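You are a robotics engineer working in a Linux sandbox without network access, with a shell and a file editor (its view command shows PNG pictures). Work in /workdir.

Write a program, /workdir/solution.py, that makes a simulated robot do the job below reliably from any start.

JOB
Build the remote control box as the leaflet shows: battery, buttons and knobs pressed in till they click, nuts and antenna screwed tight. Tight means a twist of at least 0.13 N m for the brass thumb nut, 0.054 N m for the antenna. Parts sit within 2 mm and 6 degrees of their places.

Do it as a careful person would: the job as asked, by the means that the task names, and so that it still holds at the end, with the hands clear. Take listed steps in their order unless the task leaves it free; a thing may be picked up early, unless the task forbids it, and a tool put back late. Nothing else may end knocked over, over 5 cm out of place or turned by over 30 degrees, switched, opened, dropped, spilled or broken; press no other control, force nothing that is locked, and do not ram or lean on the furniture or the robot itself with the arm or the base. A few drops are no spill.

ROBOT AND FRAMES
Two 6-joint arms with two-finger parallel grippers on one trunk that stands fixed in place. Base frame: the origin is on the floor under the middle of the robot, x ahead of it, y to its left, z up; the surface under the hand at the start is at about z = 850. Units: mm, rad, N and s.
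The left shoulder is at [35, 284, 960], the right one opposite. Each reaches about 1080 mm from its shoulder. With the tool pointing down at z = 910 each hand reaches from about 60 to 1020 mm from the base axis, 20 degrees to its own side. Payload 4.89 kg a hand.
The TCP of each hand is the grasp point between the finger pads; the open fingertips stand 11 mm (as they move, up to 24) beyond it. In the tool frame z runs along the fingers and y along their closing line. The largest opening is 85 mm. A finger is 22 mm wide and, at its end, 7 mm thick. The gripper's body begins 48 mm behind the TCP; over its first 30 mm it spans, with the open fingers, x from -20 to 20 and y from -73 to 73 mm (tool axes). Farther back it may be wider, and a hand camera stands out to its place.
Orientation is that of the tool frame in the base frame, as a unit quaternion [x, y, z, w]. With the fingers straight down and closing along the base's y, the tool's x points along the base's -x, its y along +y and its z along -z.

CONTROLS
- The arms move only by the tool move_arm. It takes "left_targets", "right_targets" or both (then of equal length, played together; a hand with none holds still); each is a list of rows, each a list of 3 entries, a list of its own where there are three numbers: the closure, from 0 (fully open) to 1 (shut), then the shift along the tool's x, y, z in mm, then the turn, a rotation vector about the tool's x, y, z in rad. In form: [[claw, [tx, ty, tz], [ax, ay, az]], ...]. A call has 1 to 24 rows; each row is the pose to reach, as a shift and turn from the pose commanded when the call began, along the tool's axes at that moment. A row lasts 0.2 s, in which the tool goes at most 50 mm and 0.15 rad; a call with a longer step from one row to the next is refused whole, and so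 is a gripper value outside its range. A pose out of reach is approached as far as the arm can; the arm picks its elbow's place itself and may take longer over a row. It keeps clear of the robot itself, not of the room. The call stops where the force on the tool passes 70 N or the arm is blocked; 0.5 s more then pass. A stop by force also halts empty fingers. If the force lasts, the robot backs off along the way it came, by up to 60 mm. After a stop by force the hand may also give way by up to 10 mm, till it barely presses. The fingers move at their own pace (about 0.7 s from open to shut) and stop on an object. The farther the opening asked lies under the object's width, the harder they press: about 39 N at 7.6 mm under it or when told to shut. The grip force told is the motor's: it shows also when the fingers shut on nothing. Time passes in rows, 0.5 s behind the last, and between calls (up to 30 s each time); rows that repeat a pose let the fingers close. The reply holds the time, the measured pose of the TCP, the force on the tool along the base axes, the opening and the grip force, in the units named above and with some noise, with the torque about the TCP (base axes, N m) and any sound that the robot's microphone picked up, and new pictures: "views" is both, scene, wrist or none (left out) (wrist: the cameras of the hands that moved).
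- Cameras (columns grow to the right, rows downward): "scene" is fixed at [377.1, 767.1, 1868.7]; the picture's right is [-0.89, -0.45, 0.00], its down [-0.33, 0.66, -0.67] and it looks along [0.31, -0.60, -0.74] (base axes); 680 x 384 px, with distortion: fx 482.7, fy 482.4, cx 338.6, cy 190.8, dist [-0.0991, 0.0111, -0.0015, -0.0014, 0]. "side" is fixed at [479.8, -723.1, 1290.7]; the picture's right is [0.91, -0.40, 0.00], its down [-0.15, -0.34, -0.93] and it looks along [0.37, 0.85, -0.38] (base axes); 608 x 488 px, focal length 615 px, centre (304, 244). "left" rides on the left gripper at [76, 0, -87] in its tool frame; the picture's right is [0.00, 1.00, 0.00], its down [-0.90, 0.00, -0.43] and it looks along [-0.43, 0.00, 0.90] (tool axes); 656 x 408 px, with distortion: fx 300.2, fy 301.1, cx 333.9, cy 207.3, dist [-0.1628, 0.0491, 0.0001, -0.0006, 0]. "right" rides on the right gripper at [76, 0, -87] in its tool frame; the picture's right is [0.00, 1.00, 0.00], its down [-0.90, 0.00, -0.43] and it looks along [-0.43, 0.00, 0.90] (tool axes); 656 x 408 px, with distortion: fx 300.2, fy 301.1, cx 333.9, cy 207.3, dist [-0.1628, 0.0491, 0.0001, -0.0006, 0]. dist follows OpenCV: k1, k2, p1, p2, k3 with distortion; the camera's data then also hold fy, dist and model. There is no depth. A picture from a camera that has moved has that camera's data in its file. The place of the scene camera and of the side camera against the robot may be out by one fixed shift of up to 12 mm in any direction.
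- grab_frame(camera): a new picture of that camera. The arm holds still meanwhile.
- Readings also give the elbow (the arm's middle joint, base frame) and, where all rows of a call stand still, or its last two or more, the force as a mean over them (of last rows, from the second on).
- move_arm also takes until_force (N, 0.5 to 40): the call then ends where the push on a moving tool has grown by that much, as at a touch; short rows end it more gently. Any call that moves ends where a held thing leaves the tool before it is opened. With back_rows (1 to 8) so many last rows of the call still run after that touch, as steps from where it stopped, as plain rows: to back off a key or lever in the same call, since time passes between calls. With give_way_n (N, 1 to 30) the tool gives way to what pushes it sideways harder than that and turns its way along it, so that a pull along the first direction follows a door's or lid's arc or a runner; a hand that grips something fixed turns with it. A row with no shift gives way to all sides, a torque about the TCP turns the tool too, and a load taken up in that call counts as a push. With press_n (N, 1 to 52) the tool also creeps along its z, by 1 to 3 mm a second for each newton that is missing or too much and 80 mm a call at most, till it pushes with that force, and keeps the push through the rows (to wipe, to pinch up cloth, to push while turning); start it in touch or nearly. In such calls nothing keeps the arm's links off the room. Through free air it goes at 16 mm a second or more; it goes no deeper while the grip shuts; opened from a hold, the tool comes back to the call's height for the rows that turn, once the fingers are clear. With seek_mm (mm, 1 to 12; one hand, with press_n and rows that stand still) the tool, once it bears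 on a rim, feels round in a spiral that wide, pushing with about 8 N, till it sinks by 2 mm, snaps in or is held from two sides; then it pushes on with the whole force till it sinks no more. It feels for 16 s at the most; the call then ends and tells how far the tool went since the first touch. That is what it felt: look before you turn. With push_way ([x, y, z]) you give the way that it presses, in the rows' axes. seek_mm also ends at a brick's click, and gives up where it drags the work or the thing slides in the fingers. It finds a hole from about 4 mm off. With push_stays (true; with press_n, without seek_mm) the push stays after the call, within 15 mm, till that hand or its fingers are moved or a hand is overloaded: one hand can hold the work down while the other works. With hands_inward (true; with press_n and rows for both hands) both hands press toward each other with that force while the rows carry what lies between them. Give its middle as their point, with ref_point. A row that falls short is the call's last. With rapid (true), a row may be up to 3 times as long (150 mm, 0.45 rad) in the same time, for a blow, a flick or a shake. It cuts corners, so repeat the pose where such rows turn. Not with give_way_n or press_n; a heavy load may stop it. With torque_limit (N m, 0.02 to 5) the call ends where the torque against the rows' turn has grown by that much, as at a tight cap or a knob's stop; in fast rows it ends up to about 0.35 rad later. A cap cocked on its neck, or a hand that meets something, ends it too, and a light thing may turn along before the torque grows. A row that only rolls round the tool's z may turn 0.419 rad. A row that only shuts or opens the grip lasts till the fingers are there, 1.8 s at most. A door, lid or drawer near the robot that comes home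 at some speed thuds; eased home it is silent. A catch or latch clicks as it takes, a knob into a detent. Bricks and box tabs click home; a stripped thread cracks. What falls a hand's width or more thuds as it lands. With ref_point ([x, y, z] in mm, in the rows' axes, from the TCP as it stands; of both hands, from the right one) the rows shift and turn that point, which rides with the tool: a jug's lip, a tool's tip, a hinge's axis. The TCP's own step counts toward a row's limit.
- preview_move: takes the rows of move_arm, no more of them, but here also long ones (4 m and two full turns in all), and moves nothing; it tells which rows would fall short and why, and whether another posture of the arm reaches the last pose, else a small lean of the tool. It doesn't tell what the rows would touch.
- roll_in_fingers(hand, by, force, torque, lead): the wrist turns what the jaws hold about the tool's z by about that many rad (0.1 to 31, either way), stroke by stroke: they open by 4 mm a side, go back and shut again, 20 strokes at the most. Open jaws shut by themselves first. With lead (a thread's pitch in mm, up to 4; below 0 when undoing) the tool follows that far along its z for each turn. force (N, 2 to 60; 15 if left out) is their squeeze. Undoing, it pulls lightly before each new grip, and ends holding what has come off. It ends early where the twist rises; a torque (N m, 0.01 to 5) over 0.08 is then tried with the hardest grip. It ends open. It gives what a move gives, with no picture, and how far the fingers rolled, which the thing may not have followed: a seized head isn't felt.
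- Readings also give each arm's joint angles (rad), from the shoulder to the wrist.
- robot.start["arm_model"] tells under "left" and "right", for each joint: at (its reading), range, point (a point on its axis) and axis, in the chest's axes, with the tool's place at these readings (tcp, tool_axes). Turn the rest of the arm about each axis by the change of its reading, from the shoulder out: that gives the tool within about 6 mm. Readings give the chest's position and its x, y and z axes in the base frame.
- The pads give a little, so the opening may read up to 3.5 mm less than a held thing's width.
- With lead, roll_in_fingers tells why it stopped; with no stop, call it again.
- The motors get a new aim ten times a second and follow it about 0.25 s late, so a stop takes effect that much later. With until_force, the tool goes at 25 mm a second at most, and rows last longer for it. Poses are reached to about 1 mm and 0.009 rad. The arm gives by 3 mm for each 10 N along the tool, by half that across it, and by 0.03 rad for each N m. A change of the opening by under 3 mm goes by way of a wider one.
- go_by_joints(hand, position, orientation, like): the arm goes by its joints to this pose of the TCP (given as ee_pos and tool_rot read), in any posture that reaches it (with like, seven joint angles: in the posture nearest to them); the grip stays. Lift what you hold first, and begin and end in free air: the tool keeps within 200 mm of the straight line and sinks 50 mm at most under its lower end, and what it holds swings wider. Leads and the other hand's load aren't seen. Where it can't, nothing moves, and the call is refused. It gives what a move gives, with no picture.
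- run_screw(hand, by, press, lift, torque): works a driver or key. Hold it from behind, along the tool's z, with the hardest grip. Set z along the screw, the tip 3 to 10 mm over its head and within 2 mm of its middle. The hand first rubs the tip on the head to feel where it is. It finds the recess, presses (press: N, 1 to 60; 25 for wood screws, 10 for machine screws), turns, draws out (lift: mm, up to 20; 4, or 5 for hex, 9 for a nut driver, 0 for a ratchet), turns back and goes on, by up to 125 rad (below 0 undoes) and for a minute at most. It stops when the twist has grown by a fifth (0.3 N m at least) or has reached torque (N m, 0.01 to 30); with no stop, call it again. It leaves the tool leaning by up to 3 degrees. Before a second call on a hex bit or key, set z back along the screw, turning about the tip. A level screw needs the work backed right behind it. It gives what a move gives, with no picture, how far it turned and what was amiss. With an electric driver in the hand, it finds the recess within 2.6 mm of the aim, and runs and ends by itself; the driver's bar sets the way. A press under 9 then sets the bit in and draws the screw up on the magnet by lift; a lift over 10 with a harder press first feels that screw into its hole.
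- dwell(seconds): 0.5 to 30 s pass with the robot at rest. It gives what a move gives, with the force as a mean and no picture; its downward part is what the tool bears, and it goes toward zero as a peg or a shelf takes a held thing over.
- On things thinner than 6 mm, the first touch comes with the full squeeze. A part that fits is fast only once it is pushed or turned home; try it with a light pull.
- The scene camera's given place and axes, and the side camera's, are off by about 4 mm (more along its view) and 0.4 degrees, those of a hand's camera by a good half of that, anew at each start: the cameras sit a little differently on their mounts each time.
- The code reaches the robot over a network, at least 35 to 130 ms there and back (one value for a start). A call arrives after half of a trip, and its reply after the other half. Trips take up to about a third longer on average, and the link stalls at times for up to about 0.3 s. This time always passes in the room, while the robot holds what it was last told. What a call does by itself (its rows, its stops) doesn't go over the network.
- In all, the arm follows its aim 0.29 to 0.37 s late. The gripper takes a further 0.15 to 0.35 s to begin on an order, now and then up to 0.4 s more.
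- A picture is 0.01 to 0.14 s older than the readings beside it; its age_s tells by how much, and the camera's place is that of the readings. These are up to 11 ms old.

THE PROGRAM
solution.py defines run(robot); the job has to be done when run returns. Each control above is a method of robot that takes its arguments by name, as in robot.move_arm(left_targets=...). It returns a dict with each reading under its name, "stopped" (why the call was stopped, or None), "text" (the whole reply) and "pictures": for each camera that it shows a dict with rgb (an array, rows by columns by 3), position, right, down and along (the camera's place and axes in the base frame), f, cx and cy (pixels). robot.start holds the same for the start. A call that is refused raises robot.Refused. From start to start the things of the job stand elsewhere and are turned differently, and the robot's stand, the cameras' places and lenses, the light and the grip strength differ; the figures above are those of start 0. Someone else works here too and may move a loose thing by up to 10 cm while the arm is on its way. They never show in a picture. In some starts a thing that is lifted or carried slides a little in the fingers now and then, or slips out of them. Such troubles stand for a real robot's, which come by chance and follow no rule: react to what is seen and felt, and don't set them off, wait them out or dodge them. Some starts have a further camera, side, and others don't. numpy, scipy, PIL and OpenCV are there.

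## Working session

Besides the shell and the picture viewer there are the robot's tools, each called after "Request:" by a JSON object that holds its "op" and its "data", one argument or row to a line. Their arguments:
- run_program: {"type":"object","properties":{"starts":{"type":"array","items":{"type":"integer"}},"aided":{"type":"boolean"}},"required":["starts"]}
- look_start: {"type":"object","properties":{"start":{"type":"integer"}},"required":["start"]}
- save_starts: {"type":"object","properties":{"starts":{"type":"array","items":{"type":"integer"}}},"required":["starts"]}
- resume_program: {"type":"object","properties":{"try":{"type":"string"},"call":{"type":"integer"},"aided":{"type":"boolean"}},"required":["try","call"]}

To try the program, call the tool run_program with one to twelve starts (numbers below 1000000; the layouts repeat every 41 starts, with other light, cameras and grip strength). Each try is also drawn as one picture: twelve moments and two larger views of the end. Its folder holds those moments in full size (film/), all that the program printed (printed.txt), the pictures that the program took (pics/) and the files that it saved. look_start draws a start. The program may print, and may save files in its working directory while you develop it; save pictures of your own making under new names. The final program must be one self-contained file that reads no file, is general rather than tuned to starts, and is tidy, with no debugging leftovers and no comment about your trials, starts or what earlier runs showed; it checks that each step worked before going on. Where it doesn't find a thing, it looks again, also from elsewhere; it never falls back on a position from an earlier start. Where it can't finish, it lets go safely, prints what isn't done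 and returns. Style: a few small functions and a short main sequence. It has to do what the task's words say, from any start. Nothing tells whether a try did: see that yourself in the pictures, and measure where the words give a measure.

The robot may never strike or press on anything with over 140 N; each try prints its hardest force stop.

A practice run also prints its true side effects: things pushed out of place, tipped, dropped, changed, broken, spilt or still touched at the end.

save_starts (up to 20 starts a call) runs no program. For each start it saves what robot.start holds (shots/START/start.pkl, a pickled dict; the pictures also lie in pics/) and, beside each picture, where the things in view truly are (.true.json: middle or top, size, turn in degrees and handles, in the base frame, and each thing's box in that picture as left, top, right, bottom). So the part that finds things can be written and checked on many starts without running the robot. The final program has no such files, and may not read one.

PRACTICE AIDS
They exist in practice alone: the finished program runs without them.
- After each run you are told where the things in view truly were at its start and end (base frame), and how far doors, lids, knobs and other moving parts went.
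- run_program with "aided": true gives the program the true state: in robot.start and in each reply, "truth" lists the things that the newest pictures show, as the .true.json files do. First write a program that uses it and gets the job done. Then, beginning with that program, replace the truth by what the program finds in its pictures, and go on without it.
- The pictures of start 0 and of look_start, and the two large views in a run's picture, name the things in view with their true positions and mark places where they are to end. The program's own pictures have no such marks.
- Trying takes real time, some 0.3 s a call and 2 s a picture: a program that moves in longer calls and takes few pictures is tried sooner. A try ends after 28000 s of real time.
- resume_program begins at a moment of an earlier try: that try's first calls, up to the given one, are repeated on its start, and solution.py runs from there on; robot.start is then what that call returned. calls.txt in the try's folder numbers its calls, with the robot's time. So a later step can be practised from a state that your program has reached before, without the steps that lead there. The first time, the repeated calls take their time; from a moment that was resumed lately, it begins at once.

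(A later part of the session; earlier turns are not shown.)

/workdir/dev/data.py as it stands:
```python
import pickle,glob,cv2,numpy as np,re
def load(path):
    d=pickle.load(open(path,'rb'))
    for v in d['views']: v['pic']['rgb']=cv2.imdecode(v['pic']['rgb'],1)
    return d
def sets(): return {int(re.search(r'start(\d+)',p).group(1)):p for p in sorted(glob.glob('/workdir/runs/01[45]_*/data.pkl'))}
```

```bash
cd /workdir; cat src/e_*.py src/f_*.py
```

```text
# ---------------------------------------------------------------- finding the things

# How a part may lie: its lean, how far its pose may then be off along and about its axes, and how much
# better than a standing part it has to explain the pictures.
POSTURES = [(0, [6, 6, 0, 0, 0, 20], 0), (85, [0.5, 6, 6, 20, 1.5, 20], 0.04), (180, [6, 6, 0, 0, 0, 20], 0.1),
            (35, [6, 6, 6, 20, 20, 20], 0.15)]
# What gives a part away from above: a shape, its colour, the width of the rim around it and the least contrast.
SIGNS = [('red button', 'red', 6, 0.2), ('green button', 'green', 6, 0.2), ('blue button', 'blue', 6, 0.2),
         ('yellow button', 'yellow', 6, 0.3), ('nut', 'yellow', 6, 0.08), ('knob', 'light', 2, 0.25), ('knob', 'dark', 6, 0.7)]
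SMALL_PARTS = ['battery', 'nut', 'antenna', 'knob', *[colour + ' button' for colour in RINGS]]
BELIEVABLE = 0.33


class Bench:
    """The arms, and what is known of the things before them. The box is the case with the parts it has got."""

    def __init__(self, robot):
        self.robot, self.room = robot, Room()
        self.left, self.right = Arm(robot, 'left', self.room), Arm(robot, 'right', self.room)
        self.box, self.fixtures, self.loose, self.seats = None, [], [], []

    def furnish(self, pose, leaflet_offsets):
        self.box, self.room.front = Thing('case', pose), -pose[:3, 1]
        self.fixtures = [Thing('furniture', pose), *[Thing('leaflet', pose @ shift(x) @ LEAFLET) for x in leaflet_offsets]]
        self.room.furnish([Thing('board', pose), *self.fixtures])
        self.refresh()

    def refresh(self, without=None):
        self.room.update([self.box, *[thing for thing in self.loose if thing is not without]])

    def use(self, arm):
        """Have the other arm out of the way."""
        (self.right if arm is self.left else self.left).park()
        return arm

    def local(self, points):
        return (points - self.box.point()) @ self.box.pose[:3, :3]

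    def nearer_arm(self, point):
        return self.use(self.left if self.local(point)[0] < -60 else self.right)

    def floor(self, points):
        """The height of what a part would rest on."""
        x, y, _ = np.moveaxis(np.abs(self.local(points)), -1, 0)
        in_box = CASE_FLOOR if self.box.kind == 'case' else PANEL_FACE
        return TABLE + np.select([(x < 95) & (y < 58), (x < 312) & (y < 92)], [in_box, BOARD_TOP], 0)

    def rested(self, kind, turned, place):
        """A part turned this way and resting at this place."""
        part = Thing(kind, shift(*place - Thing(kind, turned).middle) @ turned)
        return part.at(raised(part.pose, self.floor(place) - part.corners[:, 2].min()))


def find_board(bench):
    """Find the board roughly, in the first pictures or else in new ones with the hands turned."""
    pictures = list(bench.robot.start['pictures'].values())
    for roll in (60, -120, 0):
        mosaic = Mosaic([View(picture) for picture in pictures], shift(720, 0, TABLE + BOARD_TOP), (700, 700), 6)
        boards = mosaic.search('board', 'greenish', range(-177, 0, 3), rim=18)
        if boards:
            return raised(boards[0], -BOARD_TOP)
        for arm in (bench.left, bench.right):
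            arm.move(arm.aim @ spin(roll))
        pictures += [bench.robot.grab_frame(camera=name)['pictures'][name] for name in ('scene', 'left', 'right')]
    raise Trouble('the board is not to be seen')


def find_case(bench):
    """Find the case by its circuit board, and tune both hand cameras on it."""
    bench.furnish(find_board(bench), (-120, 120))
    arm = bench.use(bench.left)
    for along in (0, -100, 100):
        views = arm.look_at(bench.box.point(along, 0, 30), 200, [0])
        guesses = Mosaic(views, raised(bench.box.pose, 14), (260, 110), 2).search('case', 'green')
        cases = [fit(bench.box.at(raised(pose, -14)), views, [8, 8, 0, 0, 0, 4], (16, 12, 8, 5, 3)) for pose in guesses[:3]]
        if cases and max(support(case, views) for case in cases) > 0.25:
            break
    else:
        raise Trouble('the case is not to be seen')
    bench.furnish(max(cases, key=lambda case: support(case, views)).pose, (-50, 50))
    for arm in (bench.left, bench.right):
        measure_box(bench, arm, (-50, 0, 50))
        if arm is bench.left:
            find_panel(bench, [(-210, -20)])


def measure_box(bench, arm, rolls):
    views = bench.use(arm).look_at(bench.box.point(0, 0, 30), 130, rolls)
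    box = fit(bench.box, views, [3, 3, 0, 0, 0, 1.5], (12, 8, 5, 3, 2, 2), calibrate=True)
    if support(box, views) < BELIEVABLE:
        raise Trouble('the case does not look as it should')
    bench.box = box
    bench.refresh()


def find_leaflet(bench, views):
    """Narrow down where the leaflet stands by the dark picture on it."""
    face = bench.box.pose @ LEAFLET
    guesses = Mosaic(views, face @ shift(110, 40), (170, 80), 2).search('leaflet', 'dark')
    leaflets = [fit(Thing('leaflet', pose), views, [4, 4, 3, 1, 0, 0]) for pose in guesses[:1]]
    if leaflets and support(leaflets[0], views) > 0.5:
        bench.fixtures = [bench.fixtures[0], leaflets[0]]
        bench.room.furnish([Thing('board', bench.box.pose), *bench.fixtures])
        bench.refresh()


def find_panel(bench, spots):
    """Look for the loose panel at these spots of the bench, one after the other."""
    for spot in spots:
        centre = bench.box.pose @ shift(*spot, 26)
        views = bench.nearer_arm(place_of(centre)).look_at(place_of(centre), 190, [0])
        mosaic = Mosaic(views, centre, (260, 240), 3, hidden=bench.fixtures)
        panels = [Thing('panel', pose @ spin(flip)) for pose in mosaic.search('panel', 'navy', range(0, 180, 6), rim=9)[:2] for flip in (0, 180)]
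        panels = [fit(panel, views, [10, 10, 8, 10, 10, 8], (16, 16, 12, 12, 8, 8, 5, 3)) for panel in panels]
        if panels and max(support(panel, views) for panel in panels) > 0.25:
            panel = max(panels, key=lambda panel: support(panel, views))
            bench.loose = [thing for thing in bench.loose if thing.kind != 'panel'] + [panel]
            return bench.refresh()


def recognise(bench, colour, place, views):
    """The part of this colour, in the posture that explains the views best, with its score."""
    on_edge, found = np.ptp(bench.floor(place + lathe((18, 0)))) > 3, []
    for lean, freedom, handicap in POSTURES:
        for kind in [kind for kind in SMALL_PARTS if SHAPES[kind][0].colour == colour]:
            if kind == 'battery':
                turns = [spin(yaw) @ turn([lean * way, 0, 0]) for yaw in range(0, 360, 30) for way in {0: [0], 85: [1, -1], 180: [], 35: [0.6, -0.6]}[lean]]
            else:
                turns = [spin(yaw) @ pitch(lean) for yaw in (range(0, 360, 30) if lean % 180 else [0])]
            for turned in turns:
                loosely = [6, 0.5, 6, 1.5, 20, 0] if (kind, lean) == ('battery', 85) else freedom[:5] + [20 * (kind == 'battery')]
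                part = fit(bench.rested(kind, turned, place), views, loosely)
                found.append((support(part, views) - (0.05 if lean == 35 and on_edge else handicap), part))
        if max(score for score, _ in found) > 0.6:
            break
    return max(found, key=lambda pair: pair[0])


def scan(bench, views, centre, sides, on_box=False):
    """Bring the list of loose parts up to date in an area around the centre."""
    area = shift(*centre[:2], TABLE) @ shift(*-bench.box.point()) @ bench.box.pose
    hidden = [bench.box, *bench.fixtures, *[thing for thing in bench.loose if thing.kind == 'panel']]
    mosaic = Mosaic(views, area, np.add(sides, 20), 1, lambda points: bench.floor(points) + 15, hidden)

    def inside(point):
        return (np.abs(bench.local(point) - bench.local(centre))[:2] < sides).all()

    def is_open_ground(point):
        x, y, _ = bench.local(point)
        taken = [seat[:2] for seat in bench.seats[2:]] + [bench.local(part.middle)[:2] for part in found]
        return (on_box or abs(x) > 105 or abs(y) > 68) and x < 486 and y > -335 and all(distance((x, y), spot) > 15 for spot in taken)

    found = []
    for kind, colour, rim, least in SIGNS:
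        for place in [place_of(pose) for pose in mosaic.search(kind, colour, rim=rim, least=least) if inside(place_of(pose))][:8]:
            if is_open_ground(place):
                score, part = recognise(bench, SHAPES[kind][0].colour, place, views)
                found += [part] * bool(score > BELIEVABLE or (score > 0.2 and 'button' in part.kind))
    unseen = [thing for thing in bench.loose if thing.kind == 'panel' or not inside(thing.middle)
              or not any(view.sees(view.project([thing.middle]))[0] for view in views)]
    bench.loose = [thing for thing in unseen if thing.kind == 'panel' or all(distance(thing.middle, part.middle) > 15 for part in found)] + found
    bench.refresh()


def survey(bench, spots, roll=0, on_box=False):
    """Look over the bench from above these spots."""
    points = [bench.box.point(*spot, 10) for spot in spots]
    views = [view for point in points for view in bench.nearer_arm(point).look_at(point, 200, [roll])]
    if len(bench.fixtures) > 2:
        find_leaflet(bench, views)
    low, high = np.min(spots, 0) - 135, np.max(spots, 0) + 135
    scan(bench, views, bench.box.point(*(low + high) / 2), (high - low) / 2, on_box)


PARTS_SIDE = [(200, -30), (380, -30), (350, 160)]
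ELSEWHERE = [[(300, -220), (100, -200), (40, -10)], [(-100, -200), (-220, -20), (-330, 160)]]


def locate(bench, kind):
    """Find a loose part of this kind and look at it closely. Returns it with the views."""
    rounds = [(spots, roll) for roll in (0, 70) for spots in [PARTS_SIDE, *ELSEWHERE]]
    for _ in range(12):
        known = [thing for thing in bench.loose if thing.kind == kind]
        if known:
            part, views = look_closely(bench, min(known, key=lambda thing: distance(thing.point(), bench.box.point())))
            if part:
                return part, views
        elif rounds:
            spots, roll = rounds.pop(0)
            if kind == 'panel':
                find_panel(bench, spots[::-1])
            else:
                survey(bench, spots, roll, on_box=spots is not PARTS_SIDE)
    raise Trouble(f'no {kind} is to be seen')


def look_closely(bench, guess):
    """Measure a part from near by; it comes back as None if it is not there."""
    arm = bench.nearer_arm(guess.middle)
    if guess.kind == 'panel':
        views = arm.look_at(guess.middle, 120, (-45, 45))
        panel = fit(guess, views, [5, 5, 5, 5, 5, 5], (12, 8, 5, 3, 2, 2))
        bench.loose.remove(guess)
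        if support(panel, views) < BELIEVABLE:
            return None, find_panel(bench, [bench.local(guess.middle)[:2]])
        bench.loose.append(panel)
        return panel, views
    views = arm.look_at(guess.middle, 90, (-45, 45) if is_standing(guess) else (-110, 0, 110))
    bench.loose.remove(guess)
    scan(bench, views, guess.middle, (70, 70), on_box=bench.floor(guess.middle) > TABLE + BOARD_TOP)
    near = [thing for thing in bench.loose if thing.kind == guess.kind and distance(thing.middle, guess.middle) < 20]
    return near[0] if near else None, views


def is_standing(part):
    return part.pose[2, 2] > 0.9999


# ---------------------------------------------------------------- choosing grasps

# width: between the fingers; grip: the point between the pads; lands: how high over its seat a part meets it;
# freed: how high over its seat the hand lets go; twist: the torque that tells a tight thread, None for no thread.
Spec = namedtuple('Spec', 'width grip lands freed twist')
SPECS = {'battery': Spec(26, (2, 0, 16), 8, 0, None), 'panel': Spec(6, (2, -6, 24), 8, 0, None),
         'nut': Spec(20, (0, 0, 8.5), 5, 0, 0.09), 'knob': Spec(20, (0, 0, 11), 11.5, 0, None),
         'antenna': Spec(15, (0, 0, 11), 6, 0, 0.06), **{colour + ' button': Spec(28, (0, 0, 21.3), 20, 14, None) for colour in RINGS}}
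SPIN_STEP = 5
SPINS = spin(-np.arange(0, 360, SPIN_STEP))
TIGHTNESS_COSTS = np.array([np.inf, 25, 6, 0])
DETOUR_COST = 45

# hold: the tool's pose on the part; pick and put: the tool's poses at both ends. Costs are roughly in seconds.
Plan = namedtuple('Plan', 'cost arm hold pick opening put')
NO_PLAN = Plan(np.inf, *[None] * 5)


def is_round(kind):
    return kind not in ('battery', 'panel')


def holds(kind):
    """The ways to hold a part, as tool poses on it, and their costs."""
    spec = SPECS[kind]
    if kind == 'panel':
        ways = grid(range(-40, 41, 5), [90, 270], range(-40, 41, 5), [0], [8])
    else:
        ways = grid([0], [0] if is_round(kind) else [0, 180], range(-150, 151, 5), [0, -6, 6], [6, 3.5])
    rock, side, lean, across, depth = ways.T
    pads = nudge(np.column_stack([-across, 0 * across, depth - tip_length(spec.width), np.zeros((len(ways), 3))]))
    return shift(*spec.grip) @ pitch(rock) @ spin(side) @ pitch(lean) @ DOWN @ pads, np.abs(across) / 3 + 3 * (depth < 6)


def effort(arm, poses, rise=20):
    """The cost of tool poses as far as the arm's reach and posture go."""
    lean = np.degrees(np.arccos(np.clip(-poses[..., 2, 2], -1, 1)))
    possible = (lean < 66) & arm.reaches(poses) & arm.reaches(raised(poses, rise))
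    across = np.maximum(0, -arm.side * poses[..., 1, 3] - 50)
    return np.where(possible, 0.3 * lean + np.abs(arm.roll(poses)) / 80 + across / 20, np.inf)


def with_clearance(arm, poses, costs, opening):
    costs, possible = costs.copy(), np.isfinite(costs)
    if possible.any():
        costs[possible] += TIGHTNESS_COSTS[arm.room.clearance(arm, poses[possible], opening)]
    return costs


def free_runs(possible):
    """For each spin, how many degrees it may go on clockwise and how many back."""
    return [SPIN_STEP * np.cumprod([np.roll(possible, -way * step) for step in range(1, len(possible))], axis=0).sum(0) for way in (1, -1)]


def stroke_costs(costs, turns):
    """Add what the strokes cost when a thread is begun at each spin; they keep away from tight spots."""
    options = []
    for slack in (8, 30):
        possible = costs < costs.min() + slack
        ahead, behind = free_runs(possible)
        strokes = 360 * turns / np.maximum(ahead + behind, 1)
        options.append(np.where(possible & (ahead >= 40), costs + slack + 4 * strokes + 400 / np.maximum(ahead, 1), np.inf))
    return np.min(options, axis=0)


def best_plan(arm, part, goals, box=None):
    """The cheapest way for this arm to take the part to one of the goals, which are on the box if it is given."""
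    spec, (ways, costs) = SPECS[part.kind], holds(part.kind)
    starts = part.pose @ SPINS if is_round(part.kind) else part.pose[None]
    picks, puts = starts @ ways[:, None], goals @ ways[:, None]
    pick_costs, put_costs = effort(arm, picks), effort(arm, puts, 10 + (spec.lands - spec.freed if box else 10))
    pick_costs += 40 * np.abs(picks[..., 2, 1]) * is_round(part.kind)
    if box:
        put_costs += distance(apply(puts, [[76, 0, -87]])[..., 0, :2], box.point()[:2]) / 30
    costs += 6 * arm.is_parked()
    bounds, best = costs + pick_costs.min(1) + put_costs.min(1), NO_PLAN
    for k in np.argsort(bounds):
        if bounds[k] >= best.cost:
            break
        putting = with_clearance(arm, puts[k], put_costs[k], spec.width + 6)
        if box and spec.twist and np.isfinite(putting.min()):
            putting = stroke_costs(putting, spec.lands)
        for room, extra in ((14, 0), (7, 5)):
            if costs[k] + pick_costs[k].min() + putting.min() + extra < best.cost:
                picking = with_clearance(arm, picks[k], pick_costs[k], spec.width + room)
                plan = Plan(costs[k] + picking.min() + putting.min() + extra, arm, ways[k], picks[k][picking.argmin()],
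                            spec.width + room, puts[k][putting.argmin()])
                best = cheapest([best, plan])
    return best


def cheapest(plans):
    return min(plans, key=lambda plan: plan.cost, default=NO_PLAN)


def free_spot(bench, kind):
    """A free place on the table that both arms reach."""
    reach = 100 if kind == 'panel' else 40
    spots = np.array([bench.box.point(x, y) for x, y in sorted(grid(range(-200, 301, 20), [-190, -220, -250]).tolist(),
                                                                key=lambda spot: distance(spot, (80, -190)))])
    around = np.vstack([lathe((radius, 0)) for radius in np.linspace(0, reach, 5)])
    return spots[bench.room.above(spots[:, None] + around, 20).min(1).round().argmax()]


def resting_goals(bench, kind, lean=0, yaws=(0,)):
    """Poses for putting a part down on the table, turned by the yaws from the way it sits in the box."""
    spot, facing = free_spot(bench, kind), shift(*-bench.box.point()) @ bench.box.pose
    poses = np.array([bench.rested(kind, facing @ spin(yaw) @ pitch(lean), spot).pose for yaw in yaws])
    return (poses[:, None] @ SPINS[::18 if lean else 1]).reshape(-1, 4, 4) if is_round(kind) else poses


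def next_move(bench, part, seat):
    """Plan the part's next move: to its seat, else upright onto the table, else onto its side there.
    Returns the plan and whether it leads to the seat."""
    bench.refresh(without=part)
    arms, kind = (bench.right, bench.left), part.kind
    goal = bench.box.pose @ shift(*seat) @ shift(z=SPECS[kind].freed)
    goals = goal @ SPINS if is_round(kind) else goal[None]
    direct = cheapest(best_plan(arm, part, goals, bench.box) for arm in arms if is_standing(part) or kind == 'panel')
    if direct.cost > DETOUR_COST:
        resting = resting_goals(bench, kind, yaws=(0,) if is_round(kind) else (0, -40, 40, -80, 80))
        first = cheapest(best_plan(arm, part, resting) for arm in arms)
        if first is NO_PLAN and direct is NO_PLAN and is_round(kind):
            lying = [resting_goals(bench, kind, 85, np.add([-15, 0, 15], towards(bench, arm, kind))) for arm in arms]
            return cheapest(best_plan(arm, part, goals) for arm, goals in zip(arms, lying)), False
        if first is not NO_PLAN:
            rested = part.at(first.put @ np.linalg.inv(first.hold))
            if direct is NO_PLAN or first.cost + cheapest(best_plan(arm, rested, goals, bench.box) for arm in arms).cost + DETOUR_COST < direct.cost:
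                return first, False
    return direct, True


def towards(bench, arm, kind):
    """The yaw in the box's axes from the free spot toward the arm."""
    x, y, _ = bench.local(arm.base) - bench.local(free_spot(bench, kind))
    return np.degrees(np.arctan2(y, x))
```

```bash
cd /workdir; cat src/g_*.py; cat dev/hook.py build.py; cat dev/lg.py dev/lib.py
```

```text
# ---------------------------------------------------------------- handling the parts

def pick(bench, plan, part, views):
    """Take the part, after a last look from right over it."""
    arm, spec = bench.use(plan.arm), SPECS[part.kind]
    bench.refresh()
    arm.opening = plan.opening
    arm.travel(arm.backed(plan.pick, max(35, part.corners[:, 2].max() + 35 - plan.pick[2, 3])))
    arm.grip(plan.opening)
    view = arm.look()
    seen = fit(part, [view] + [old for old in views if old.camera is view.camera], [2, 2, 2 * (not is_standing(part)), 0, 0, 0], (5, 3, 2))
    if support(seen, [view]) < 0.5 * support(part, views) or distance(seen.point(), part.point()) > 4:
        raise Trouble(f'the {part.kind} is not where it was')
    grasp = shift(*seen.point() - part.point()) @ plan.pick
    if not (arm.feel(arm.backed(grasp, 8), 6, step=5) and arm.feel(grasp, 6, step=3)):
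        raise Trouble(f'the fingers met something on the way to the {part.kind}')
    arm.grip(0)
    if not -4 < arm.gap - spec.width < 2.5:
        raise Trouble(f'the fingers did not get the {part.kind}')
    x, _, z = place_of(np.linalg.inv(arm.pose) @ grasp)
    arm.held, arm.clicked = part.at(shift(x, 0, z) @ np.linalg.inv(plan.hold)), False
    bench.loose.remove(part)
    bench.refresh()
    arm.move(arm.lifted(arm.aim, arm.aim[2, 3] + 15))


def let_go(arm, room=6):
    """Open and draw back over the part. Returns the part where it was left."""
    part, arm.held = arm.held.at(arm.pose @ arm.held.pose), None
    arm.grip(SPECS[part.kind].width + room)
    arm.move(arm.backed(arm.aim, max(15, part.corners[:, 2].max() + 36 - arm.aim[2, 3])))
    return part


def put_down(bench, arm, put):
    arm.travel(raised(put, 20))
    arm.feel(raised(put, -4), 3)
    bench.loose.insert(0, let_go(arm, room=10))
    bench.refresh()


def line_up(bench, arm, seat):
    """Measure the held part and the box in one picture. Returns the tool pose that has the part in its seat."""
    view, held = arm.look(), arm.held.at(arm.pose @ arm.held.pose)
    leaning = fit(held, [view], [3, 1.5, 1, 1, 8, 2 * (not is_round(held.kind))], (12, 8, 5, 3, 2, 2))
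    upright = fit(held, [view], [3, 1.5, 0, 0, 0, 0], (12, 8, 5, 3, 2, 2))
    part = upright if is_round(held.kind) else leaning
    if support(part, [view]) < 0.2 or (tilt_of(leaning.pose) > 7 and support(leaning, [view]) > support(upright, [view]) + 0.1):
        raise Trouble(f'the {held.kind} has slid in the fingers')
    view.hide(part.corners, margin=7)
    box = fit(bench.box, [view], [2, 2, 0.7, 0, 0, 0.7])
    if held.kind == 'panel' or support(box, [view]) < 0.25:
        box = bench.box
    sight, deeper = part.middle - place_of(view.pose), box.point()[2] - TABLE
    bench.box = box.at(raised(box.pose, -deeper))
    seen, goal = shift(*sight * deeper / sight[2]) @ part.pose, box.pose @ shift(*seat)
    return (shift(*place_of(goal) - place_of(seen)) if is_round(held.kind) else goal @ np.linalg.inv(seen)) @ arm.aim @ offset_of(arm)


def offset_of(arm):
    """Where the tool is against its aim."""
    return shift(*place_of(np.linalg.inv(arm.aim) @ arm.pose))


def note_slide(arm, higher):
    """The part touched with the tool this much higher than expected, so it sits that much lower in the fingers."""
    arm.held = arm.held.at(shift(*-higher * arm.pose[2, :3]) @ arm.held.pose)


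def insert(bench, arm, seat):
    """Lower the held part into its seat and let go of it."""
    spec = SPECS[arm.held.kind]
    for attempt in range(4):
        home = line_up(bench, arm, seat)
        arm.move(raised(home, spec.lands + 3))
        if arm.feel(raised(home, spec.lands - 5), 8) or arm.pose[2, 3] - home[2, 3] < spec.lands - 3:
            break
        higher = arm.pose[2, 3] - home[2, 3] - spec.lands
        if higher > 1.5:
            note_slide(arm, higher)
        else:
            arm.play([arm.aim] * 2, press_n=10, seek_mm=3 + attempt, push_way=(-arm.aim[2, :3]).tolist())
            if arm.pose[2, 3] - home[2, 3] < spec.lands - 3:
                break
        arm.move(raised(home, spec.lands + max(higher, 0) + 6))
    else:
        raise Trouble(f'the {arm.held.kind} does not go in')
    depth = spec.freed or -6
    arm.feel(raised(arm.aim, min(0, home[2, 3] + depth - arm.aim[2, 3])), 6 if arm.held.kind == 'panel' else 16)
    let_go(arm)


def press_home(bench, arm, kind, seat):
    """Press on the part with shut fingers until it clicks."""
    top = bench.box.point(*seat) + UP * Thing(kind, np.eye(4)).corners[:, 2].max()
    ways = [pitch(lean) @ DOWN @ shift(10.5 * np.sign(lean), 0, -tip_length(0)) for lean in range(-45, 46, 5)]
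    poses = (shift(*top) @ SPINS[:, None] @ ways).reshape(-1, 4, 4)
    costs = effort(arm, poses, 25) + distance(rotation_of(np.linalg.inv(arm.aim) @ poses), 0) / 10
    pose = poses[with_clearance(arm, poses, costs, 0).argmin()]
    for force in (15, 25, 40):
        if arm.clicked:
            break
        if arm.opening:
            arm.grip(0)
            arm.travel(raised(pose, 18))
        arm.feel(raised(pose, -force / 2 - 3), force, step=2)
        arm.move(raised(pose, 18))
    if not arm.clicked:
        raise Trouble(f'the {kind} did not click home')


def stroke(arm, home, axis, start, end, height):
    """Turn the tool clockwise about the upright axis from one angle to another, following the thread from this height."""
    step = 23 if tilt_of(home) < 0.001 and tilt_of(arm.aim) < 0.001 else 8
    angles = np.linspace(start, end, 2 + int(abs(end - start) / step))[1:]
    poses = [shift(*axis + UP * max(0, height - max(0, angle - start) / 360)) @ spin(-angle) @ shift(*-axis) @ home for angle in angles]
    if not arm.play(poses):
        raise Trouble(f'the {arm.name} arm was stopped: {arm.stopped or "out of reach"}')


def stroke_range(arm, home, axis, spec):
    """How far the tool can turn clockwise and back about the axis."""
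    poses = shift(*axis) @ SPINS @ shift(*-axis) @ home
    costs = with_clearance(arm, poses, effort(arm, poses, spec.lands), spec.width + 6)
    for slack in (8, np.inf):
        ahead, behind = [runs[0] for runs in free_runs(costs < costs.min() + slack)]
        if ahead + behind >= 90:
            break
    return ahead, behind


def twist_on(arm, axis):
    """The torque against turning clockwise about the axis, as a mean of some readings."""
    readings = []
    for _ in range(3):
        readings.append(arm.torque[2] + np.cross(place_of(arm.pose) - axis, arm.force)[2] / 1000)
        if readings[0] < 0.02:
            break
        arm.play([arm.aim])
    return np.mean(readings)


def start_thread(bench, arm, seat):
    """Set the held part on its thread and turn it until it holds against a light pull.
    Returns the tool pose that has the part home, the thread's axis and the angle turned."""
    spec = SPECS[arm.held.kind]
    for _ in range(6):
        home = line_up(bench, arm, seat)
        arm.move(raised(home, spec.lands + 2))
        arm.feel(raised(home, spec.lands - 5), 3, step=1)
        higher = arm.pose[2, 3] - home[2, 3] - spec.lands
        if abs(higher + 0.5) > 2:
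            note_slide(arm, higher + 0.5)
        elif distance(arm.pose[:2, 3], home[:2, 3]) < 0.8:
            axis = place_of(home @ arm.held.pose) * [1, 1, 0]
            ahead, _ = stroke_range(arm, home, axis, spec)
            stroke(arm, home, axis, 0, ahead, spec.lands + higher - 1.5)
            arm.play([raised(arm.aim, 4)] * 4)
            if arm.force[2] < -1.5:
                return home, axis, ahead
            stroke(arm, home, axis, ahead, 0, spec.lands + 4)
        arm.move(raised(home, spec.lands + max(higher, 0) + 5))
    raise Trouble(f'the {arm.held.kind} does not take the thread')


def screw_on(bench, arm, seat):
    """Screw the held part down, stroke by stroke, until it has stood fast in two strokes running."""
    kind, spec = arm.held.kind, SPECS[arm.held.kind]
    home, axis, turned = start_thread(bench, arm, seat)
    ahead, behind = stroke_range(arm, home, axis, spec)
    held, arm.held, fast = arm.held, None, 0
    while fast < 2 and turned < 360 * (spec.lands + 3):
        height = spec.lands - 0.5 - turned / 360
        arm.grip(spec.width + 6)
        stroke(arm, home, axis, ahead, -behind, height)
        arm.grip(0)
        stroke(arm, home, axis, -behind, -behind + 60 if fast and ahead + behind > 60 else ahead, height)
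        turned += ahead + behind
        fast = fast + 1 if twist_on(arm, axis) > spec.twist else 0
        give = np.clip(arm.force / 10, -0.5, 0.5) * [1, 1, 0]
        home, axis = shift(*give) @ home, axis + give
    arm.held = held
    let_go(arm)
    if fast < 2 or turned < 360 * (spec.lands - 2.5):
        raise Trouble(f'the {kind} did not screw down')


def check_panel(bench, arm, seat):
    views = arm.look_at(bench.box.point(*seat), 120, (-45, 45))
    panel = fit(Thing('panel', bench.box.pose @ shift(*seat)), views, [3, 3, 3, 2, 2, 2])
    if support(panel, views) < BELIEVABLE or distance(bench.local(panel.point()), seat) > 2.5 or tilt_of(panel.pose) > 1.2:
        bench.loose.append(panel)
        raise Trouble('the panel does not sit on the case')
    bench.box = Thing('closed case', bench.box.pose).joined('panel', seat)
    bench.box = fit(bench.box, views, [2, 2, 0, 0, 0, 1], calibrate=True)


def fetch(bench, kind, seat):
    """Bring a part of this kind over its seat, by way of the table if need be. Returns the arm that holds it."""
    for _ in range(5):
        part, views = locate(bench, kind)
        plan, direct = next_move(bench, part, seat)
        if plan is NO_PLAN:
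            bench.loose.append(bench.loose.pop(bench.loose.index(part)))
            raise Trouble(f'the {kind} cannot be grasped where it lies')
        pick(bench, plan, part, views)
        if direct:
            plan.arm.travel(raised(plan.put, SPECS[kind].lands - SPECS[kind].freed + 8))
            return plan.arm
        put_down(bench, plan.arm, plan.put)
    raise Trouble(f'the {kind} does not come to stand')


def install(bench, kind, seat):
    if kind == 'panel':
        measure_box(bench, bench.left, (-45, 45))
    arm = fetch(bench, kind, seat)
    if SPECS[kind].twist:
        screw_on(bench, arm, seat)
    else:
        insert(bench, arm, seat)
    if kind == 'panel':
        check_panel(bench, arm, seat)
    else:
        if not SPECS[kind].twist:
            press_home(bench, arm, kind, seat)
        bench.box = bench.box.joined(kind, seat)
    bench.seats.append(seat)
    bench.refresh()


def recover(bench):
    """Put down what a hand still holds, and get both hands up and empty."""
    for arm in (bench.left, bench.right):
        if arm.held and arm.gap > SPECS[arm.held.kind].width - 4:
            puts = resting_goals(bench, arm.held.kind, yaws=range(0, 360, 360 if is_round(arm.held.kind) else 20)) @ np.linalg.inv(arm.held.pose)
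            costs = with_clearance(arm, puts, effort(arm, puts), arm.gap + 10)
            put_down(bench, arm, puts[costs.argmin()])
        arm.held = None
        if not arm.is_clear([arm.aim]) or arm.aim[2, 3] < TABLE + 130:
            arm.grip(max(arm.opening, arm.gap + 6))
            arm.move(arm.backed(arm.aim, 60))
    bench.refresh()


# ---------------------------------------------------------------- the job

STEPS = [('battery', (40, -7.8, CASE_FLOOR)), ('panel', (0, 0, PANEL_FACE)), *[('nut', (*at, PANEL_FACE)) for at in STUDS[::-1]],
         *[(colour + ' button', (*at, PANEL_FACE - 20)) for colour, at in RINGS.items()],
         *[('knob', (*at, PANEL_FACE + 3)) for at in SHAFTS], ('antenna', (*POST, PANEL_FACE + 2))]


def persist(bench, action, *arguments):
    """Try an action a few times. Returns whether it worked."""
    for _ in range(6):
        try:
            action(bench, *arguments)
            return True
        except (Trouble, bench.robot.Refused) as trouble:
            print('trouble:', trouble)
            try:
                recover(bench)
            except (Trouble, bench.robot.Refused) as trouble:
                print('trouble in getting clear:', trouble)
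    return False


def run(robot):
    bench, steps = Bench(robot), list(STEPS)
    if persist(bench, find_case):
        while steps and persist(bench, install, *steps[0]):
            steps.pop(0)
        persist(bench, lambda bench: [arm.park() for arm in (bench.left, bench.right)])
    print('not done: ' + ', '.join(kind for kind, _ in steps) if steps else 'the box is built')


# ================================================================ development hook
import pickle, time, traceback, base64, zlib
np.set_printoptions(precision=2, suppress=True, linewidth=220)
LOG = open('log.txt', 'w')
class Dev: calls = FIRST_CALL; clock = 0.0; depth = 0; truth = {}; bench = None; views = []; states = {}
class Budget(BaseException): pass
def log(*a): print(*a, file=LOG, flush=True)
_print = print
def print(*a, **k):
    _print(*a, **k)
    if 'file' not in k: log('!!', *a)
def extra(r):
    t = ' | '.join(l for l in r['text'].split('\n') if l and not l.startswith(('left_', 'right_', 'chest', 'clock', 'left joints', 'right joints', 'truth')))
    return re.sub("the force on the tool changed by as much as was asked.*?got", 'TOUCH', t).replace('; the commanded pose is now the measured one', '')[:260]
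class Spy:
    def __init__(s, robot): s.r = robot; s.start = robot.start; s.Refused = robot.Refused
    def move_arm(s, **k):
        if Dev.clock > BUDGET: raise Budget
        Dev.calls += 1; r = s.r.move_arm(**k); Dev.clock = r['clock']
        n = 'left' if 'left_targets' in k else 'right'; rows = k[n + '_targets']; p = np.array(r[n + '_ee_pos']); b = Dev.bench
        R = Rotation.from_quat(r[n + '_tool_rot']).as_matrix()
        log(f"   #{Dev.calls} t{r['clock']:.0f} {n[0]} {len(rows)}r c{rows[-1][0]:.2f}", {a: v for a, v in k.items() if 'targets' not in a and a != 'push_way'} or '',
            'p', (b.local(p) + [0, 0, 850] if b and b.box else p).round(1), f'tilt {np.degrees(np.arccos(min(1, -R[2, 2]))):.1f} yaw {np.degrees(np.arctan2(R[1, 1], R[0, 1])):.0f}',
            'f', np.array(r[n + '_contact_force']), 'tz', r[n + '_ft_torque'][2], 'gap', r[n + '_finger_gap'], r[n + '_finger_force'], extra(r))
        return r
    def grab_frame(s, **k):
        Dev.calls += 1; r = s.r.grab_frame(**k); Dev.truth = [t for t in r.get('truth') or [] if 'centre' in t]
        return r
def kind_of(name):
    return {'brass thumb nut': 'nut', 'encoder knob': 'knob', 'nine-volt battery': 'battery', 'front panel': 'panel', 'antenna': 'antenna', 'control case': 'case'}.get(name, name.replace(' push', '') if 'push button' in name else None)
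def told(t):
    c = t.at(np.eye(4)).corners; mid = t.point(*(c.min(0) + c.max(0)) / 2); out = f'{t.kind} {Dev.bench.local(t.point()).round(1)} tilt {tilt_of(t.pose):.0f}'
    same = [u for u in Dev.truth if kind_of(u['name']) == t.kind]
    if same:
        u = min(same, key=lambda u: distance(u['centre'], mid)); out += f" (err {(mid - u['centre']).round(1)} true tilt {u.get('tilt')})"
    return out
_look = Arm.look
def look(arm):
    v = _look(arm); b = Dev.bench
    Dev.views.append(dict(call=Dev.calls, arm=arm.name, tool=arm.pose.copy(), gap=arm.gap, offset=arm.camera.offset.copy(), truth=Dev.truth, box=b.box.pose.copy(), seats=len(b.seats),
                          held=arm.held and (arm.held.kind, arm.held.pose.copy()), loose=[(t.kind, t.pose.copy()) for t in b.loose]))
    log(f'   #{Dev.calls} look {arm.name}'); return v
Arm.look = look
def snapshot(b):
    return dict(box=b.box.pose, seats=list(b.seats), fixtures=[(t.kind, t.pose) for t in b.fixtures], loose=[(t.kind, t.pose) for t in b.loose],
                arms={a.name: dict(offset=a.camera.offset, information=a.camera.information, aim=a.aim, opening=a.opening) for a in (b.left, b.right)})
def restore(b, st):
    b.furnish(st['box'], ()); b.fixtures = [Thing(*t) for t in st['fixtures']]; b.room.furnish([Thing('board', b.box.pose), *b.fixtures]); b.loose = [Thing(*t) for t in st['loose']]
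    for (kind, seat), _ in zip(STEPS, st['seats']):
        b.box = (Thing('closed case', b.box.pose) if kind == 'panel' else b.box).joined(kind, seat); b.seats.append(seat)
    for a in (b.left, b.right):
        d = st['arms'][a.name]; a.camera.offset, a.camera.information, a.aim, a.opening = d['offset'], d['information'], d['aim'], d['opening']
    b.refresh(); del STEPS[:len(b.seats)]
def dump(): pickle.dump(dict(views=Dev.views, states=Dev.states), open('dev.pkl', 'wb'))
def traced(name, after=None):
    f = globals()[name]
    def g(*a, **k):
        t, c = time.process_time(), Dev.clock
        if name == 'install':
            Dev.states[Dev.calls] = snapshot(a[0]); dump()
            if len(a[0].seats) >= STOP_AFTER: raise Budget
        log(f'> {name} #{Dev.calls} t{c:.0f}', *[x for x in a if isinstance(x, (str, tuple)) and not isinstance(x, Plan)])
        r = f(*a, **k)
        log(f'< {name} +{Dev.clock - c:.0f}s cpu {time.process_time() - t:.1f}', after(r, *a) if after else '')
        return r
    globals()[name] = g
_support = support
def support(thing, views):
    r = _support(thing, views)
    if sys._getframe(1).f_code.co_name in ('line_up', 'pick', 'check_panel', 'measure_box', 'look_closely', 'find_leaflet', 'is_seated', 'sight'):
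        log('     support', sys._getframe(1).f_code.co_name, told(thing), round(r, 2))
    return r
import sys
for n in ('find_case', 'measure_box', 'install', 'pick', 'insert', 'press_home', 'start_thread', 'screw_on', 'put_down', 'check_panel', 'recover'):
    if n in globals(): traced(n)
for n in ('survey', 'find_panel'): traced(n, lambda r, b, *a: '; '.join(told(t) for t in b.loose))
traced('look_closely', lambda r, b, g: r[0] and told(r[0]))
traced('next_move', lambda r, *a: r[0].arm and f'{r[0].arm.name} cost {r[0].cost:.0f} direct {r[1]} tilt {tilt_of(r[0].pick):.0f}/{tilt_of(r[0].put):.0f} opening {r[0].opening}')
traced('line_up', lambda r, b, arm, seat: f'move {(place_of(r) - place_of(arm.aim)).round(2)} box {b.box.point().round(2)} held at {place_of(arm.held.pose).round(1)}')
_init = Bench.__init__
def init(b, robot):
    _init(b, robot); Dev.bench = b
    if STATE: restore(b, pickle.loads(zlib.decompress(base64.b64decode(STATE))))
Bench.__init__ = init
if STATE: find_case = lambda bench: None
_persist = persist
def persist(bench, action, *a):
    n = [0]
    def limited(bench, *a):
        n[0] += 1
        if n[0] > 3 and action is install:
            log('!! GIVING UP', a); bench.seats.append(a[1]); return
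        action(bench, *a)
    return _persist(bench, limited if SKIP else action, *a)
_run = run
def run(robot):
    try: _run(Spy(robot))
    except Budget: log('budget reached')
    except Exception: log(traceback.format_exc()); _print(traceback.format_exc()[-600:])
    finally: dump(); _print('clock', Dev.clock, 'cpu', round(time.process_time()))
"""build.py final | build.py dev [stop_after] [budget] [try call]"""
import sys,glob,pickle,zlib,base64
src=''.join(open(f).read() for f in sorted(glob.glob('/workdir/src/*.py')))
if sys.argv[1]=='dev':
    a=sys.argv[2:]; stop=int(a[0]) if a else 99; budget=float(a[1]) if len(a)>1 else 2500; state,call=None,0
    if len(a)>2:
        call=int(a[3]); st=pickle.load(open(f'/workdir/runs/{a[2]}/dev.pkl','rb'))['states'][call]; state=base64.b64encode(zlib.compress(pickle.dumps(st))).decode()
    src+=f'\nSTOP_AFTER, BUDGET, FIRST_CALL, STATE, SKIP = {stop}, {budget}, {call}, {state!r}, {"NOSKIP" not in __import__("os").environ}\n'+open('/workdir/dev/hook.py').read()
open('/workdir/solution.py','w').write(src); print(len(src.split('\n')),'lines')
"""lg.py run from_call to_call [width]: compact log"""
import sys,re
run=sys.argv[1]; a,b=int(sys.argv[2]),int(sys.argv[3]); w=int(sys.argv[4]) if len(sys.argv)>4 else 170; c=0
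for l in open(f'/workdir/runs/{run}/log.txt'):
    m=re.search(r'#(\d+)',l)
    if m: c=int(m.group(1))
    if a<=c<=b and ' look ' not in l:
        l=re.sub(r'\s+',' ',l.strip()).replace('[ ','[').replace("{'until_force': ",'uf').replace('}','').replace('stopped in row ','row').replace(' (left hand)','').replace(' (right hand)','').replace('support ','~').replace(' true tilt ',' tt').replace('tilt ','T').replace('yaw ','Y').replace('gap ','g')
        print(l[:w])
import sys,glob,types,time; sys.path[:0]=['/workdir/dev','/workdir']
from data import *; from vw import sheet
for f in sorted(glob.glob('/workdir/src/*.py')): exec(compile(open(f).read(),f,'exec'))
np.set_printoptions(precision=2,suppress=True,linewidth=200)
def mkviews(d,cams=None):
    cams=cams or {'left':Camera(),'right':Camera()}; out=[]
    for v in d['views']:
        w=View(v['pic'],types.SimpleNamespace(camera=cams[v['arm']],pose=v['tool'],gap=v['opening'],held=v.get('held'))); w.tag=v['tag']; w.raw=v['pic']['rgb']; w.truth=v.get('truth') or []; w.arm=v['arm']; w.tool=v['tool']; out.append(w)
    return out,cams
def dataset(s):
    d=load(sets()[s]); V,c=mkviews(d); PP=pickle.load(open('/workdir/dev/poses.pkl','rb'))[s]
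    for n in c: c[n].offset,c[n].information=PP['cams'][n]
    return V,PP['C'],PP['P']
def draw(view,things,k=2,box=None,g=0.7,found=False):
    im=(255*(view.raw/255.)**g).astype(np.uint8); im=cv2.resize(im,None,fx=k,fy=k,interpolation=cv2.INTER_CUBIC)
    e=cv2.Canny(cv2.resize(view.free*255,None,fx=k,fy=k),50,100)>0; im[e]=(0,255,255)
    for t in things:
        P,N,X,W,M=find_edges(t,view,3)
        U=view.project(apply(t.pose,P))
        for u,x,w,m in zip(U,X,W,M):
            q=w*np.exp(-(m/1.3)**2)
            cv2.circle(im,tuple((((x if found else u)+.5)*k*16-8).astype(int)),14,(255,int(255*q),0) if q<0.6 else (0,255,0),-1,cv2.LINE_AA,4)
    if box:
        c=view.project(things[0].middle[None])[0]
        im=cv2.getRectSubPix(im,(int(box[0]*k),int(box[1]*k)),tuple(map(float,c*k)))
    return im
def kind_of(name):
    return {'brass thumb nut':'nut','encoder knob':'knob','nine-volt battery':'battery','front panel':'panel','antenna':'antenna','control case':'case'}.get(name, name.replace(' push','') if 'push button' in name else None)
def shape_fit(obs,prior=0.3,round_=False,fix=()):
    """obs: list of (thing, view): bounding-box corrections per piece"""
    pcs=obs[0][0].pieces; col=[i for i,p in enumerate(pcs) if p.colour]; A={i:[] for i in col}
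    for t,view in obs:
        P,N,X,W,M=find_edges(t,view,2.5); pose=t.pose
        eye=place_of(np.linalg.inv(pose)@view.pose)
        idx=[i for i in col if pcs[i].solid or unit(eye-pcs[i].corners[0])[2]>0.2]
        ids=np.concatenate([np.full(len(p),i)[view.sees(view.project(apply(pose,p)))] for i,(c,p,o) in zip(idx,outline(t,view))])
        U=view.project(apply(pose,P)); J=np.stack([((view.project(apply(pose,P+0.01*e))-U)*N).sum(1)/0.01 for e in np.eye(3)],1)
        for i in col:
            k=ids==i; c=pcs[i].corners; lo,hi=c.min(0),c.max(0); u=np.where(hi>lo,(P[k]-lo)/np.maximum(hi-lo,1e-9),0.5)
            if round_:
                jr=(J[k][:,:2]*unit(P[k][:,:2])).sum(1); A[i].append(np.c_[jr*(1-u[:,2]),jr*u[:,2],J[k][:,2]*(1-u[:,2]),J[k][:,2]*u[:,2],M[k],W[k]**2/(1+M[k]**2)])
            else: A[i].append(np.c_[J[k]*(1-u),J[k]*u,M[k],W[k]**2/(1+M[k]**2)])
    for i in col:
        a=np.vstack(A[i]); J,m,w=a[:,:-2],a[:,-2],a[:,-1]
        x=np.linalg.solve(J.T*w@J+prior*np.eye(J.shape[1]),J.T*w@m); c=pcs[i].corners
        print('  ',i,pcs[i].colour,len(a),('dr_lo dr_hi dz_lo dz_hi',x) if round_ else ('lo',c.min(0)+x[:3],'hi',c.max(0)+x[3:]))
import json,os
def runviews(run):
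    d=pickle.load(open(f'/workdir/runs/{run}/dev.pkl','rb')); out={}; cams={'left':Camera(),'right':Camera()}
    fs=sorted([f[:-4] for f in glob.glob(f'/workdir/runs/{run}/pics/*.png') if not os.path.basename(f).startswith('000') and ('left' in f or 'right' in f)],key=lambda f:int(os.path.basename(f).split('_')[0]))
    for f,v in zip(fs[len(fs)-len(d['views']):],d['views']): out[v['call']]=(f,v)
    def get(call):
        f,v=out[call]; pic=json.load(open(f+'.json')); pic['rgb']=cv2.imread(f+'.png')[:,:,::-1].copy(); c=cams[v['arm']]; c.offset=v['offset'].copy()
        w=View(pic,types.SimpleNamespace(camera=c,pose=v['tool'],gap=v['gap'])); w.raw=pic['rgb']; w.meta=v; w.tool=v['tool']; return w
    return get,d
def bench_of(run,call=None):
    d=pickle.load(open(f'/workdir/runs/{run}/dev.pkl','rb')); s=int(run.split('start')[1])%41
    b=Bench(types.SimpleNamespace(start=pickle.load(open(f'/workdir/shots/{s%40}/start.pkl','rb'))))
    st=d['states'][max(k for k in d['states'] if call is None or k<=call)]
    v=[v for v in d['views'] if call is None or v['call']<=call][-1]
    b.furnish(v['box'], ()); b.fixtures = [Thing(*t) for t in st['fixtures']]; b.room.furnish([Thing('board', b.box.pose), *b.fixtures]); b.loose = [Thing(*t) for t in v['loose']]
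    for (kind, seat), _ in zip(STEPS, st['seats']):
        b.box = (Thing('closed case', b.box.pose) if kind == 'panel' else b.box).joined(kind, seat); b.seats.append(seat)
    b.refresh(); return b
```

```bash
cd /workdir; for s in 33 0 8 14 4 3 27 21; do echo "== $s"; grep -nE '^!!|^> install|left the tool' runs/018_start$s/log.txt | sed -E 's/\s+/ /g' | sed -E 's/^[0-9]+: ?//' | awk '{print substr($0,1,200)}' | sed -E 's/> install /I/; s/!! trouble: //; s/\(.*\)$//' | tr '\n' ';' | cut -c1-2600; echo; done
```

```text
== 33
I#18 t35 battery ;I#42 t94 panel ;I#69 t141 nut ;I#164 t384 nut ;the nut did not screw down;I#254 t647 nut ;#288 t804 l 11r c1.00 p [-81.3 44.1 971.2] tilt 0.1 yaw 130 f [ 0.2 -0.1 0.2] tz -0.02 gap 0.0 23.6 stopped in row 10 (left hand): the held thing left the tool;the left arm was stopped: stopped in row 10 (left hand): the held thing left the tool; the commanded pose is now the measured one;I#290 t807 nut ;no nut is to be seen;!! GIVING UP ;I#338 t1023 yellow button ;I#366 t1087 blue button ;#378 t1110 r 18r c1.00 p [150.4 62.8 995.1] tilt 0.3 yaw 153 f [ 0.8 -2. -1.4] tz -0.01 gap 0.0 23.4 heard: thud | stopped in row 13 (right hand): the held thing left the tool;the right arm was stopped: stopped in row 13 (right hand): the held thing left the tool; the commanded pose is now the measured one;I#378 t1110 blue button ;the fingers did not get the blue button;I#400 t1192 blue button ;the blue button is not where it was;!! GIVING UP ;I#409 t1215 green button ;I#435 t1256 red button ;the red button cannot be grasped where it lies;I#444 t1301 red button ;the red button cannot be grasped where it lies;I#452 t1336 red button ;the red button cannot be grasped where it lies;!! GIVING UP ;I#460 t1374 knob ;

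== 0
I#18 t38 battery ;I#42 t93 panel ;I#70 t147 nut ;the nut does not take the thread;I#129 t261 nut ;the nut is not where it was;I#140 t307 nut ;the nut does not take the thread;!! GIVING UP ;I#212 t444 nut ;row 1 steps farther than a row can; nothing moved;I#292 t695 nut ;the nut cannot be grasped where it lies;I#311 t756 nut ;the nut has slid in the fingers;!! GIVING UP ;I#339 t825 yellow button ;I#364 t883 blue button ;I#387 t937 green button ;I#410 t984 red button ;I#433 t1044 knob ;I#458 t1120 knob ;I#476 t1154 knob ;I#494 t1186 antenna ;the antenna has slid in the fingers;I#515 t1234 antenna ;the antenna does not take the thread;I#571 t1365 antenna ;

== 8
I#18 t39 battery ;I#66 t173 panel ;I#94 t224 nut ;the nut did not screw down;I#180 t477 nut ;the nut has slid in the fingers;I#204 t531 nut ;#216 t563 r 21r c1.00 p [ 81.6 -18.1 969.6] tilt 0.1 yaw -137 f [-0.9 0.5 1.1] tz 0.01 gap 0.0 17.4 stopped in row 18 (right hand): the held thing left the tool;the right arm was stopped: stopped in row 18 (right hand): the held thing left the tool; the commanded pose is now the measured one;!! GIVING UP ;I#218 t566 nut ;row 1 steps farther than a row can; nothing moved;I#379 t926 nut ;the nut has slid in the fingers;#415 t1040 r 11r c1.00 p [ -9.7 -45.5 996.4] tilt 20.4 yaw 123 f [ 0.1 -0.1 0.1] tz 0.03 gap 0.0 17.4 stopped in row 6 (right hand): the held thing left the tool;!! trouble in getting clear: the right arm was stopped: stopped in row 6 (right hand): the held thing left the tool; the commanded pose is now the measured one;I#415 t1040 nut ;#442 t1121 r 8r c1.00 p [ 78.2 9.6 979.9] tilt 5.5 yaw 128 f [ 0.2 -0.2 -0.8] tz -0.01 gap 0.0 17.9 stopped in row 3 (right hand): the held thing left the tool;the right arm was stopped: stopped in row 3 (right hand): the held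 thing left the tool; the commanded pose is now the measured one;!! GIVING UP ;I#444 t1124 yellow button ;the yellow button has slid in the fingers;I#467 t1167 yellow button ;the yellow button has slid in the fingers;I#490 t1212 yellow button ;the yellow button has slid in the fingers;!! GIVING UP ;I#523 t1303 blue button ;

== 14
I#18 t41 battery ;I#51 t133 panel ;I#79 t186 nut ;row 1 steps farther than a row can; nothing moved;I#109 t249 nut ;the nut has slid in the fingers;I#132 t304 nut ;the nut cannot be grasped where it lies;!! GIVING UP ;I#138 t320 nut ;row 1 steps farther than a row can; nothing moved;I#259 t606 nut ;the nut has slid in the fingers;#287 t719 l 11r c1.00 p [-25.2 -38.2 988.9] tilt 29.0 yaw 101 f [ 4.1 0.6 -2.8] tz 0.02 gap 0.0 25.5 stops so far: 1, the hardest at 70 N | stopped in row 6 (left hand): the held thing left the tool;!! trouble in getting clear: the left arm was stopped: stopped in row 6 (left hand): the held thing left the tool; the commanded pose is now the measured one;I#287 t719 nut ;#326 t913 l 10r c1.00 p [ 33.5 -139.2 977.3] tilt 11.0 yaw 73 f [ 2.8 1. -3.1] tz -0.05 gap 0.0 24.6 stops so far: 1, the hardest at 70 N | stopped in row 8 (left hand): the held thing left the tool;the left arm was stopped: stopped in row 8 (left hand): the held thing left the tool; the commanded pose is now the measured one;!! GIVING UP ;I#328 t916 yellow button ;the yellow button did not click home;I#374 t1048 yellow button ;the yellow button is not where it was;I#392 t1122 yellow button ;the fingers did not get the yellow button;!! GIVING UP ;I#406 t1163 blue button ;the blue button did not click home;I#439 t1231 blue button ;

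== 4
I#18 t39 battery ;I#44 t123 panel ;I#70 t163 nut ;row 1 steps farther than a row can; nothing moved;I#144 t380 nut ;the nut has slid in the fingers;I#177 t457 nut ;the nut has slid in the fingers;!! GIVING UP ;I#204 t513 nut ;the nut does not take the thread;I#258 t605 nut ;the nut did not screw down;I#387 t920 nut ;#434 t1078 l 1r c1.00 p [-74.1 38.3 955.6] tilt 15.7 yaw 110 f [-0.3 0.1 -0.2] tz 0.01 gap 0.0 20.9 stopped in row 1 (left hand): the held thing left the tool;the left arm was stopped: stopped in row 1 (left hand): the held thing left the tool; the commanded pose is now the measured one;!! GIVING UP ;I#436 t1081 yellow button ;I#463 t1130 blue button ;I#489 t1169 green button ;I#513 t1215 red button ;I#537 t1269 knob ;I#565 t1344 knob ;

== 3
I#18 t39 battery ;#37 t94 r 11r c1.00 p [ 61.8 -9.9 952.3] tilt 0.1 yaw -26 f [ 0.5 0.3 -0.1] tz 0.01 gap 0.1 27.4 stopped in row 10 (right hand): the held thing left the tool;the right arm was stopped: stopped in row 10 (right hand): the held thing left the tool; the commanded pose is now the measured one;I#39 t97 battery ;no battery is to be seen;I#78 t290 battery ;no battery is to be seen;!! GIVING UP ;I#125 t536 panel ;I#151 t604 nut ;the nut does not take the thread;I#204 t700 nut ;I#277 t914 nut ;the nut did not screw down;I#360 t1164 nut ;row 1 steps farther than a row can; nothing moved;I#420 t1342 nut ;

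== 27
I#18 t39 battery ;I#42 t112 panel ;I#71 t170 nut ;row 1 steps farther than a row can; nothing moved;I#141 t378 nut ;the nut has slid in the fingers;I#169 t438 nut ;the nut cannot be grasped where it lies;!! GIVING UP ;I#175 t453 nut ;I#388 t846 yellow button ;#400 t868 r 14r c1.00 p [ 155.4 116.4 1034.9] tilt 9.6 yaw 113 f [ 1. 0.6 -0.1] tz -0.01 gap 0.3 18.8 heard: thud | stopped in row 9 (right hand): the held thing left the tool;the right arm was stopped: stopped in row 9 (right hand): the held thing left the tool; the commanded pose is now the measured one;I#400 t868 yellow button ;the yellow button cannot be grasped where it lies;I#412 t910 yellow button ;the yellow button cannot be grasped where it lies;!! GIVING UP ;I#421 t936 blue button ;I#443 t977 green button ;I#465 t1014 red button ;I#487 t1052 knob ;I#505 t1082 knob ;I#523 t1119 knob ;I#541 t1151 antenna ;the antenna has slid in the fingers;I#574 t1218 antenna ;the antenna does not take the thread;I#631 t1308 antenna ;the antenna does not take the thread;!! GIVING UP ;!! the box is built;

== 21
I#18 t37 battery ;#36 t100 r 9r c1.00 p [ 41.9 -8. 915.6] tilt 15.2 yaw 0 f [ 0. -0.4 0.4] tz 0.0 gap 0.1 18.2 stopped in row 9 (right hand): the held thing left the tool;the right arm was stopped: stopped in row 9 (right hand): the held thing left the tool; the commanded pose is now the measured one;I#38 t102 battery ;#56 t170 r 23r c1.00 p [ 40. -9.2 955.2] tilt 0.3 yaw 6 f [ 0.2 -0.2 -0.8] tz 0.01 gap 0.1 20.3 stopped in row 23 (right hand): the held thing left the tool;the right arm was stopped: stopped in row 23 (right hand): the held thing left the tool; the commanded pose is now the measured one;I#58 t173 battery ;the battery did not click home;!! GIVING UP ;I#98 t316 panel ;#115 t348 l 9r c1.00 p [-55.4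 -6.6 985.6] tilt 0.2 yaw 90 f [-0.2 -0.3 0.5] tz 0.04 gap 0.0 19.5 stopped in row 8 (left hand): the held thing left the tool;the left arm was stopped: stopped in row 8 (left hand): the held thing left the tool; the commanded pose is now the measured one;I#115 t348 panel ;I#159 t422 nut ;the nut did not screw down;I#262 t731 nut ;the nut has slid in the fingers;I#295 t800 nut ;the nut has slid in the fingers;!! GIVING UP ;I#318 t845 nut ;I#395 t1074 yellow button ;I#418 t1116 blue button ;I#440 t1152 green button ;I#494 t1276 red button ;I#517 t1329 knob ;I#535 t1358 knob ;I#553 t1393 knob ;
```

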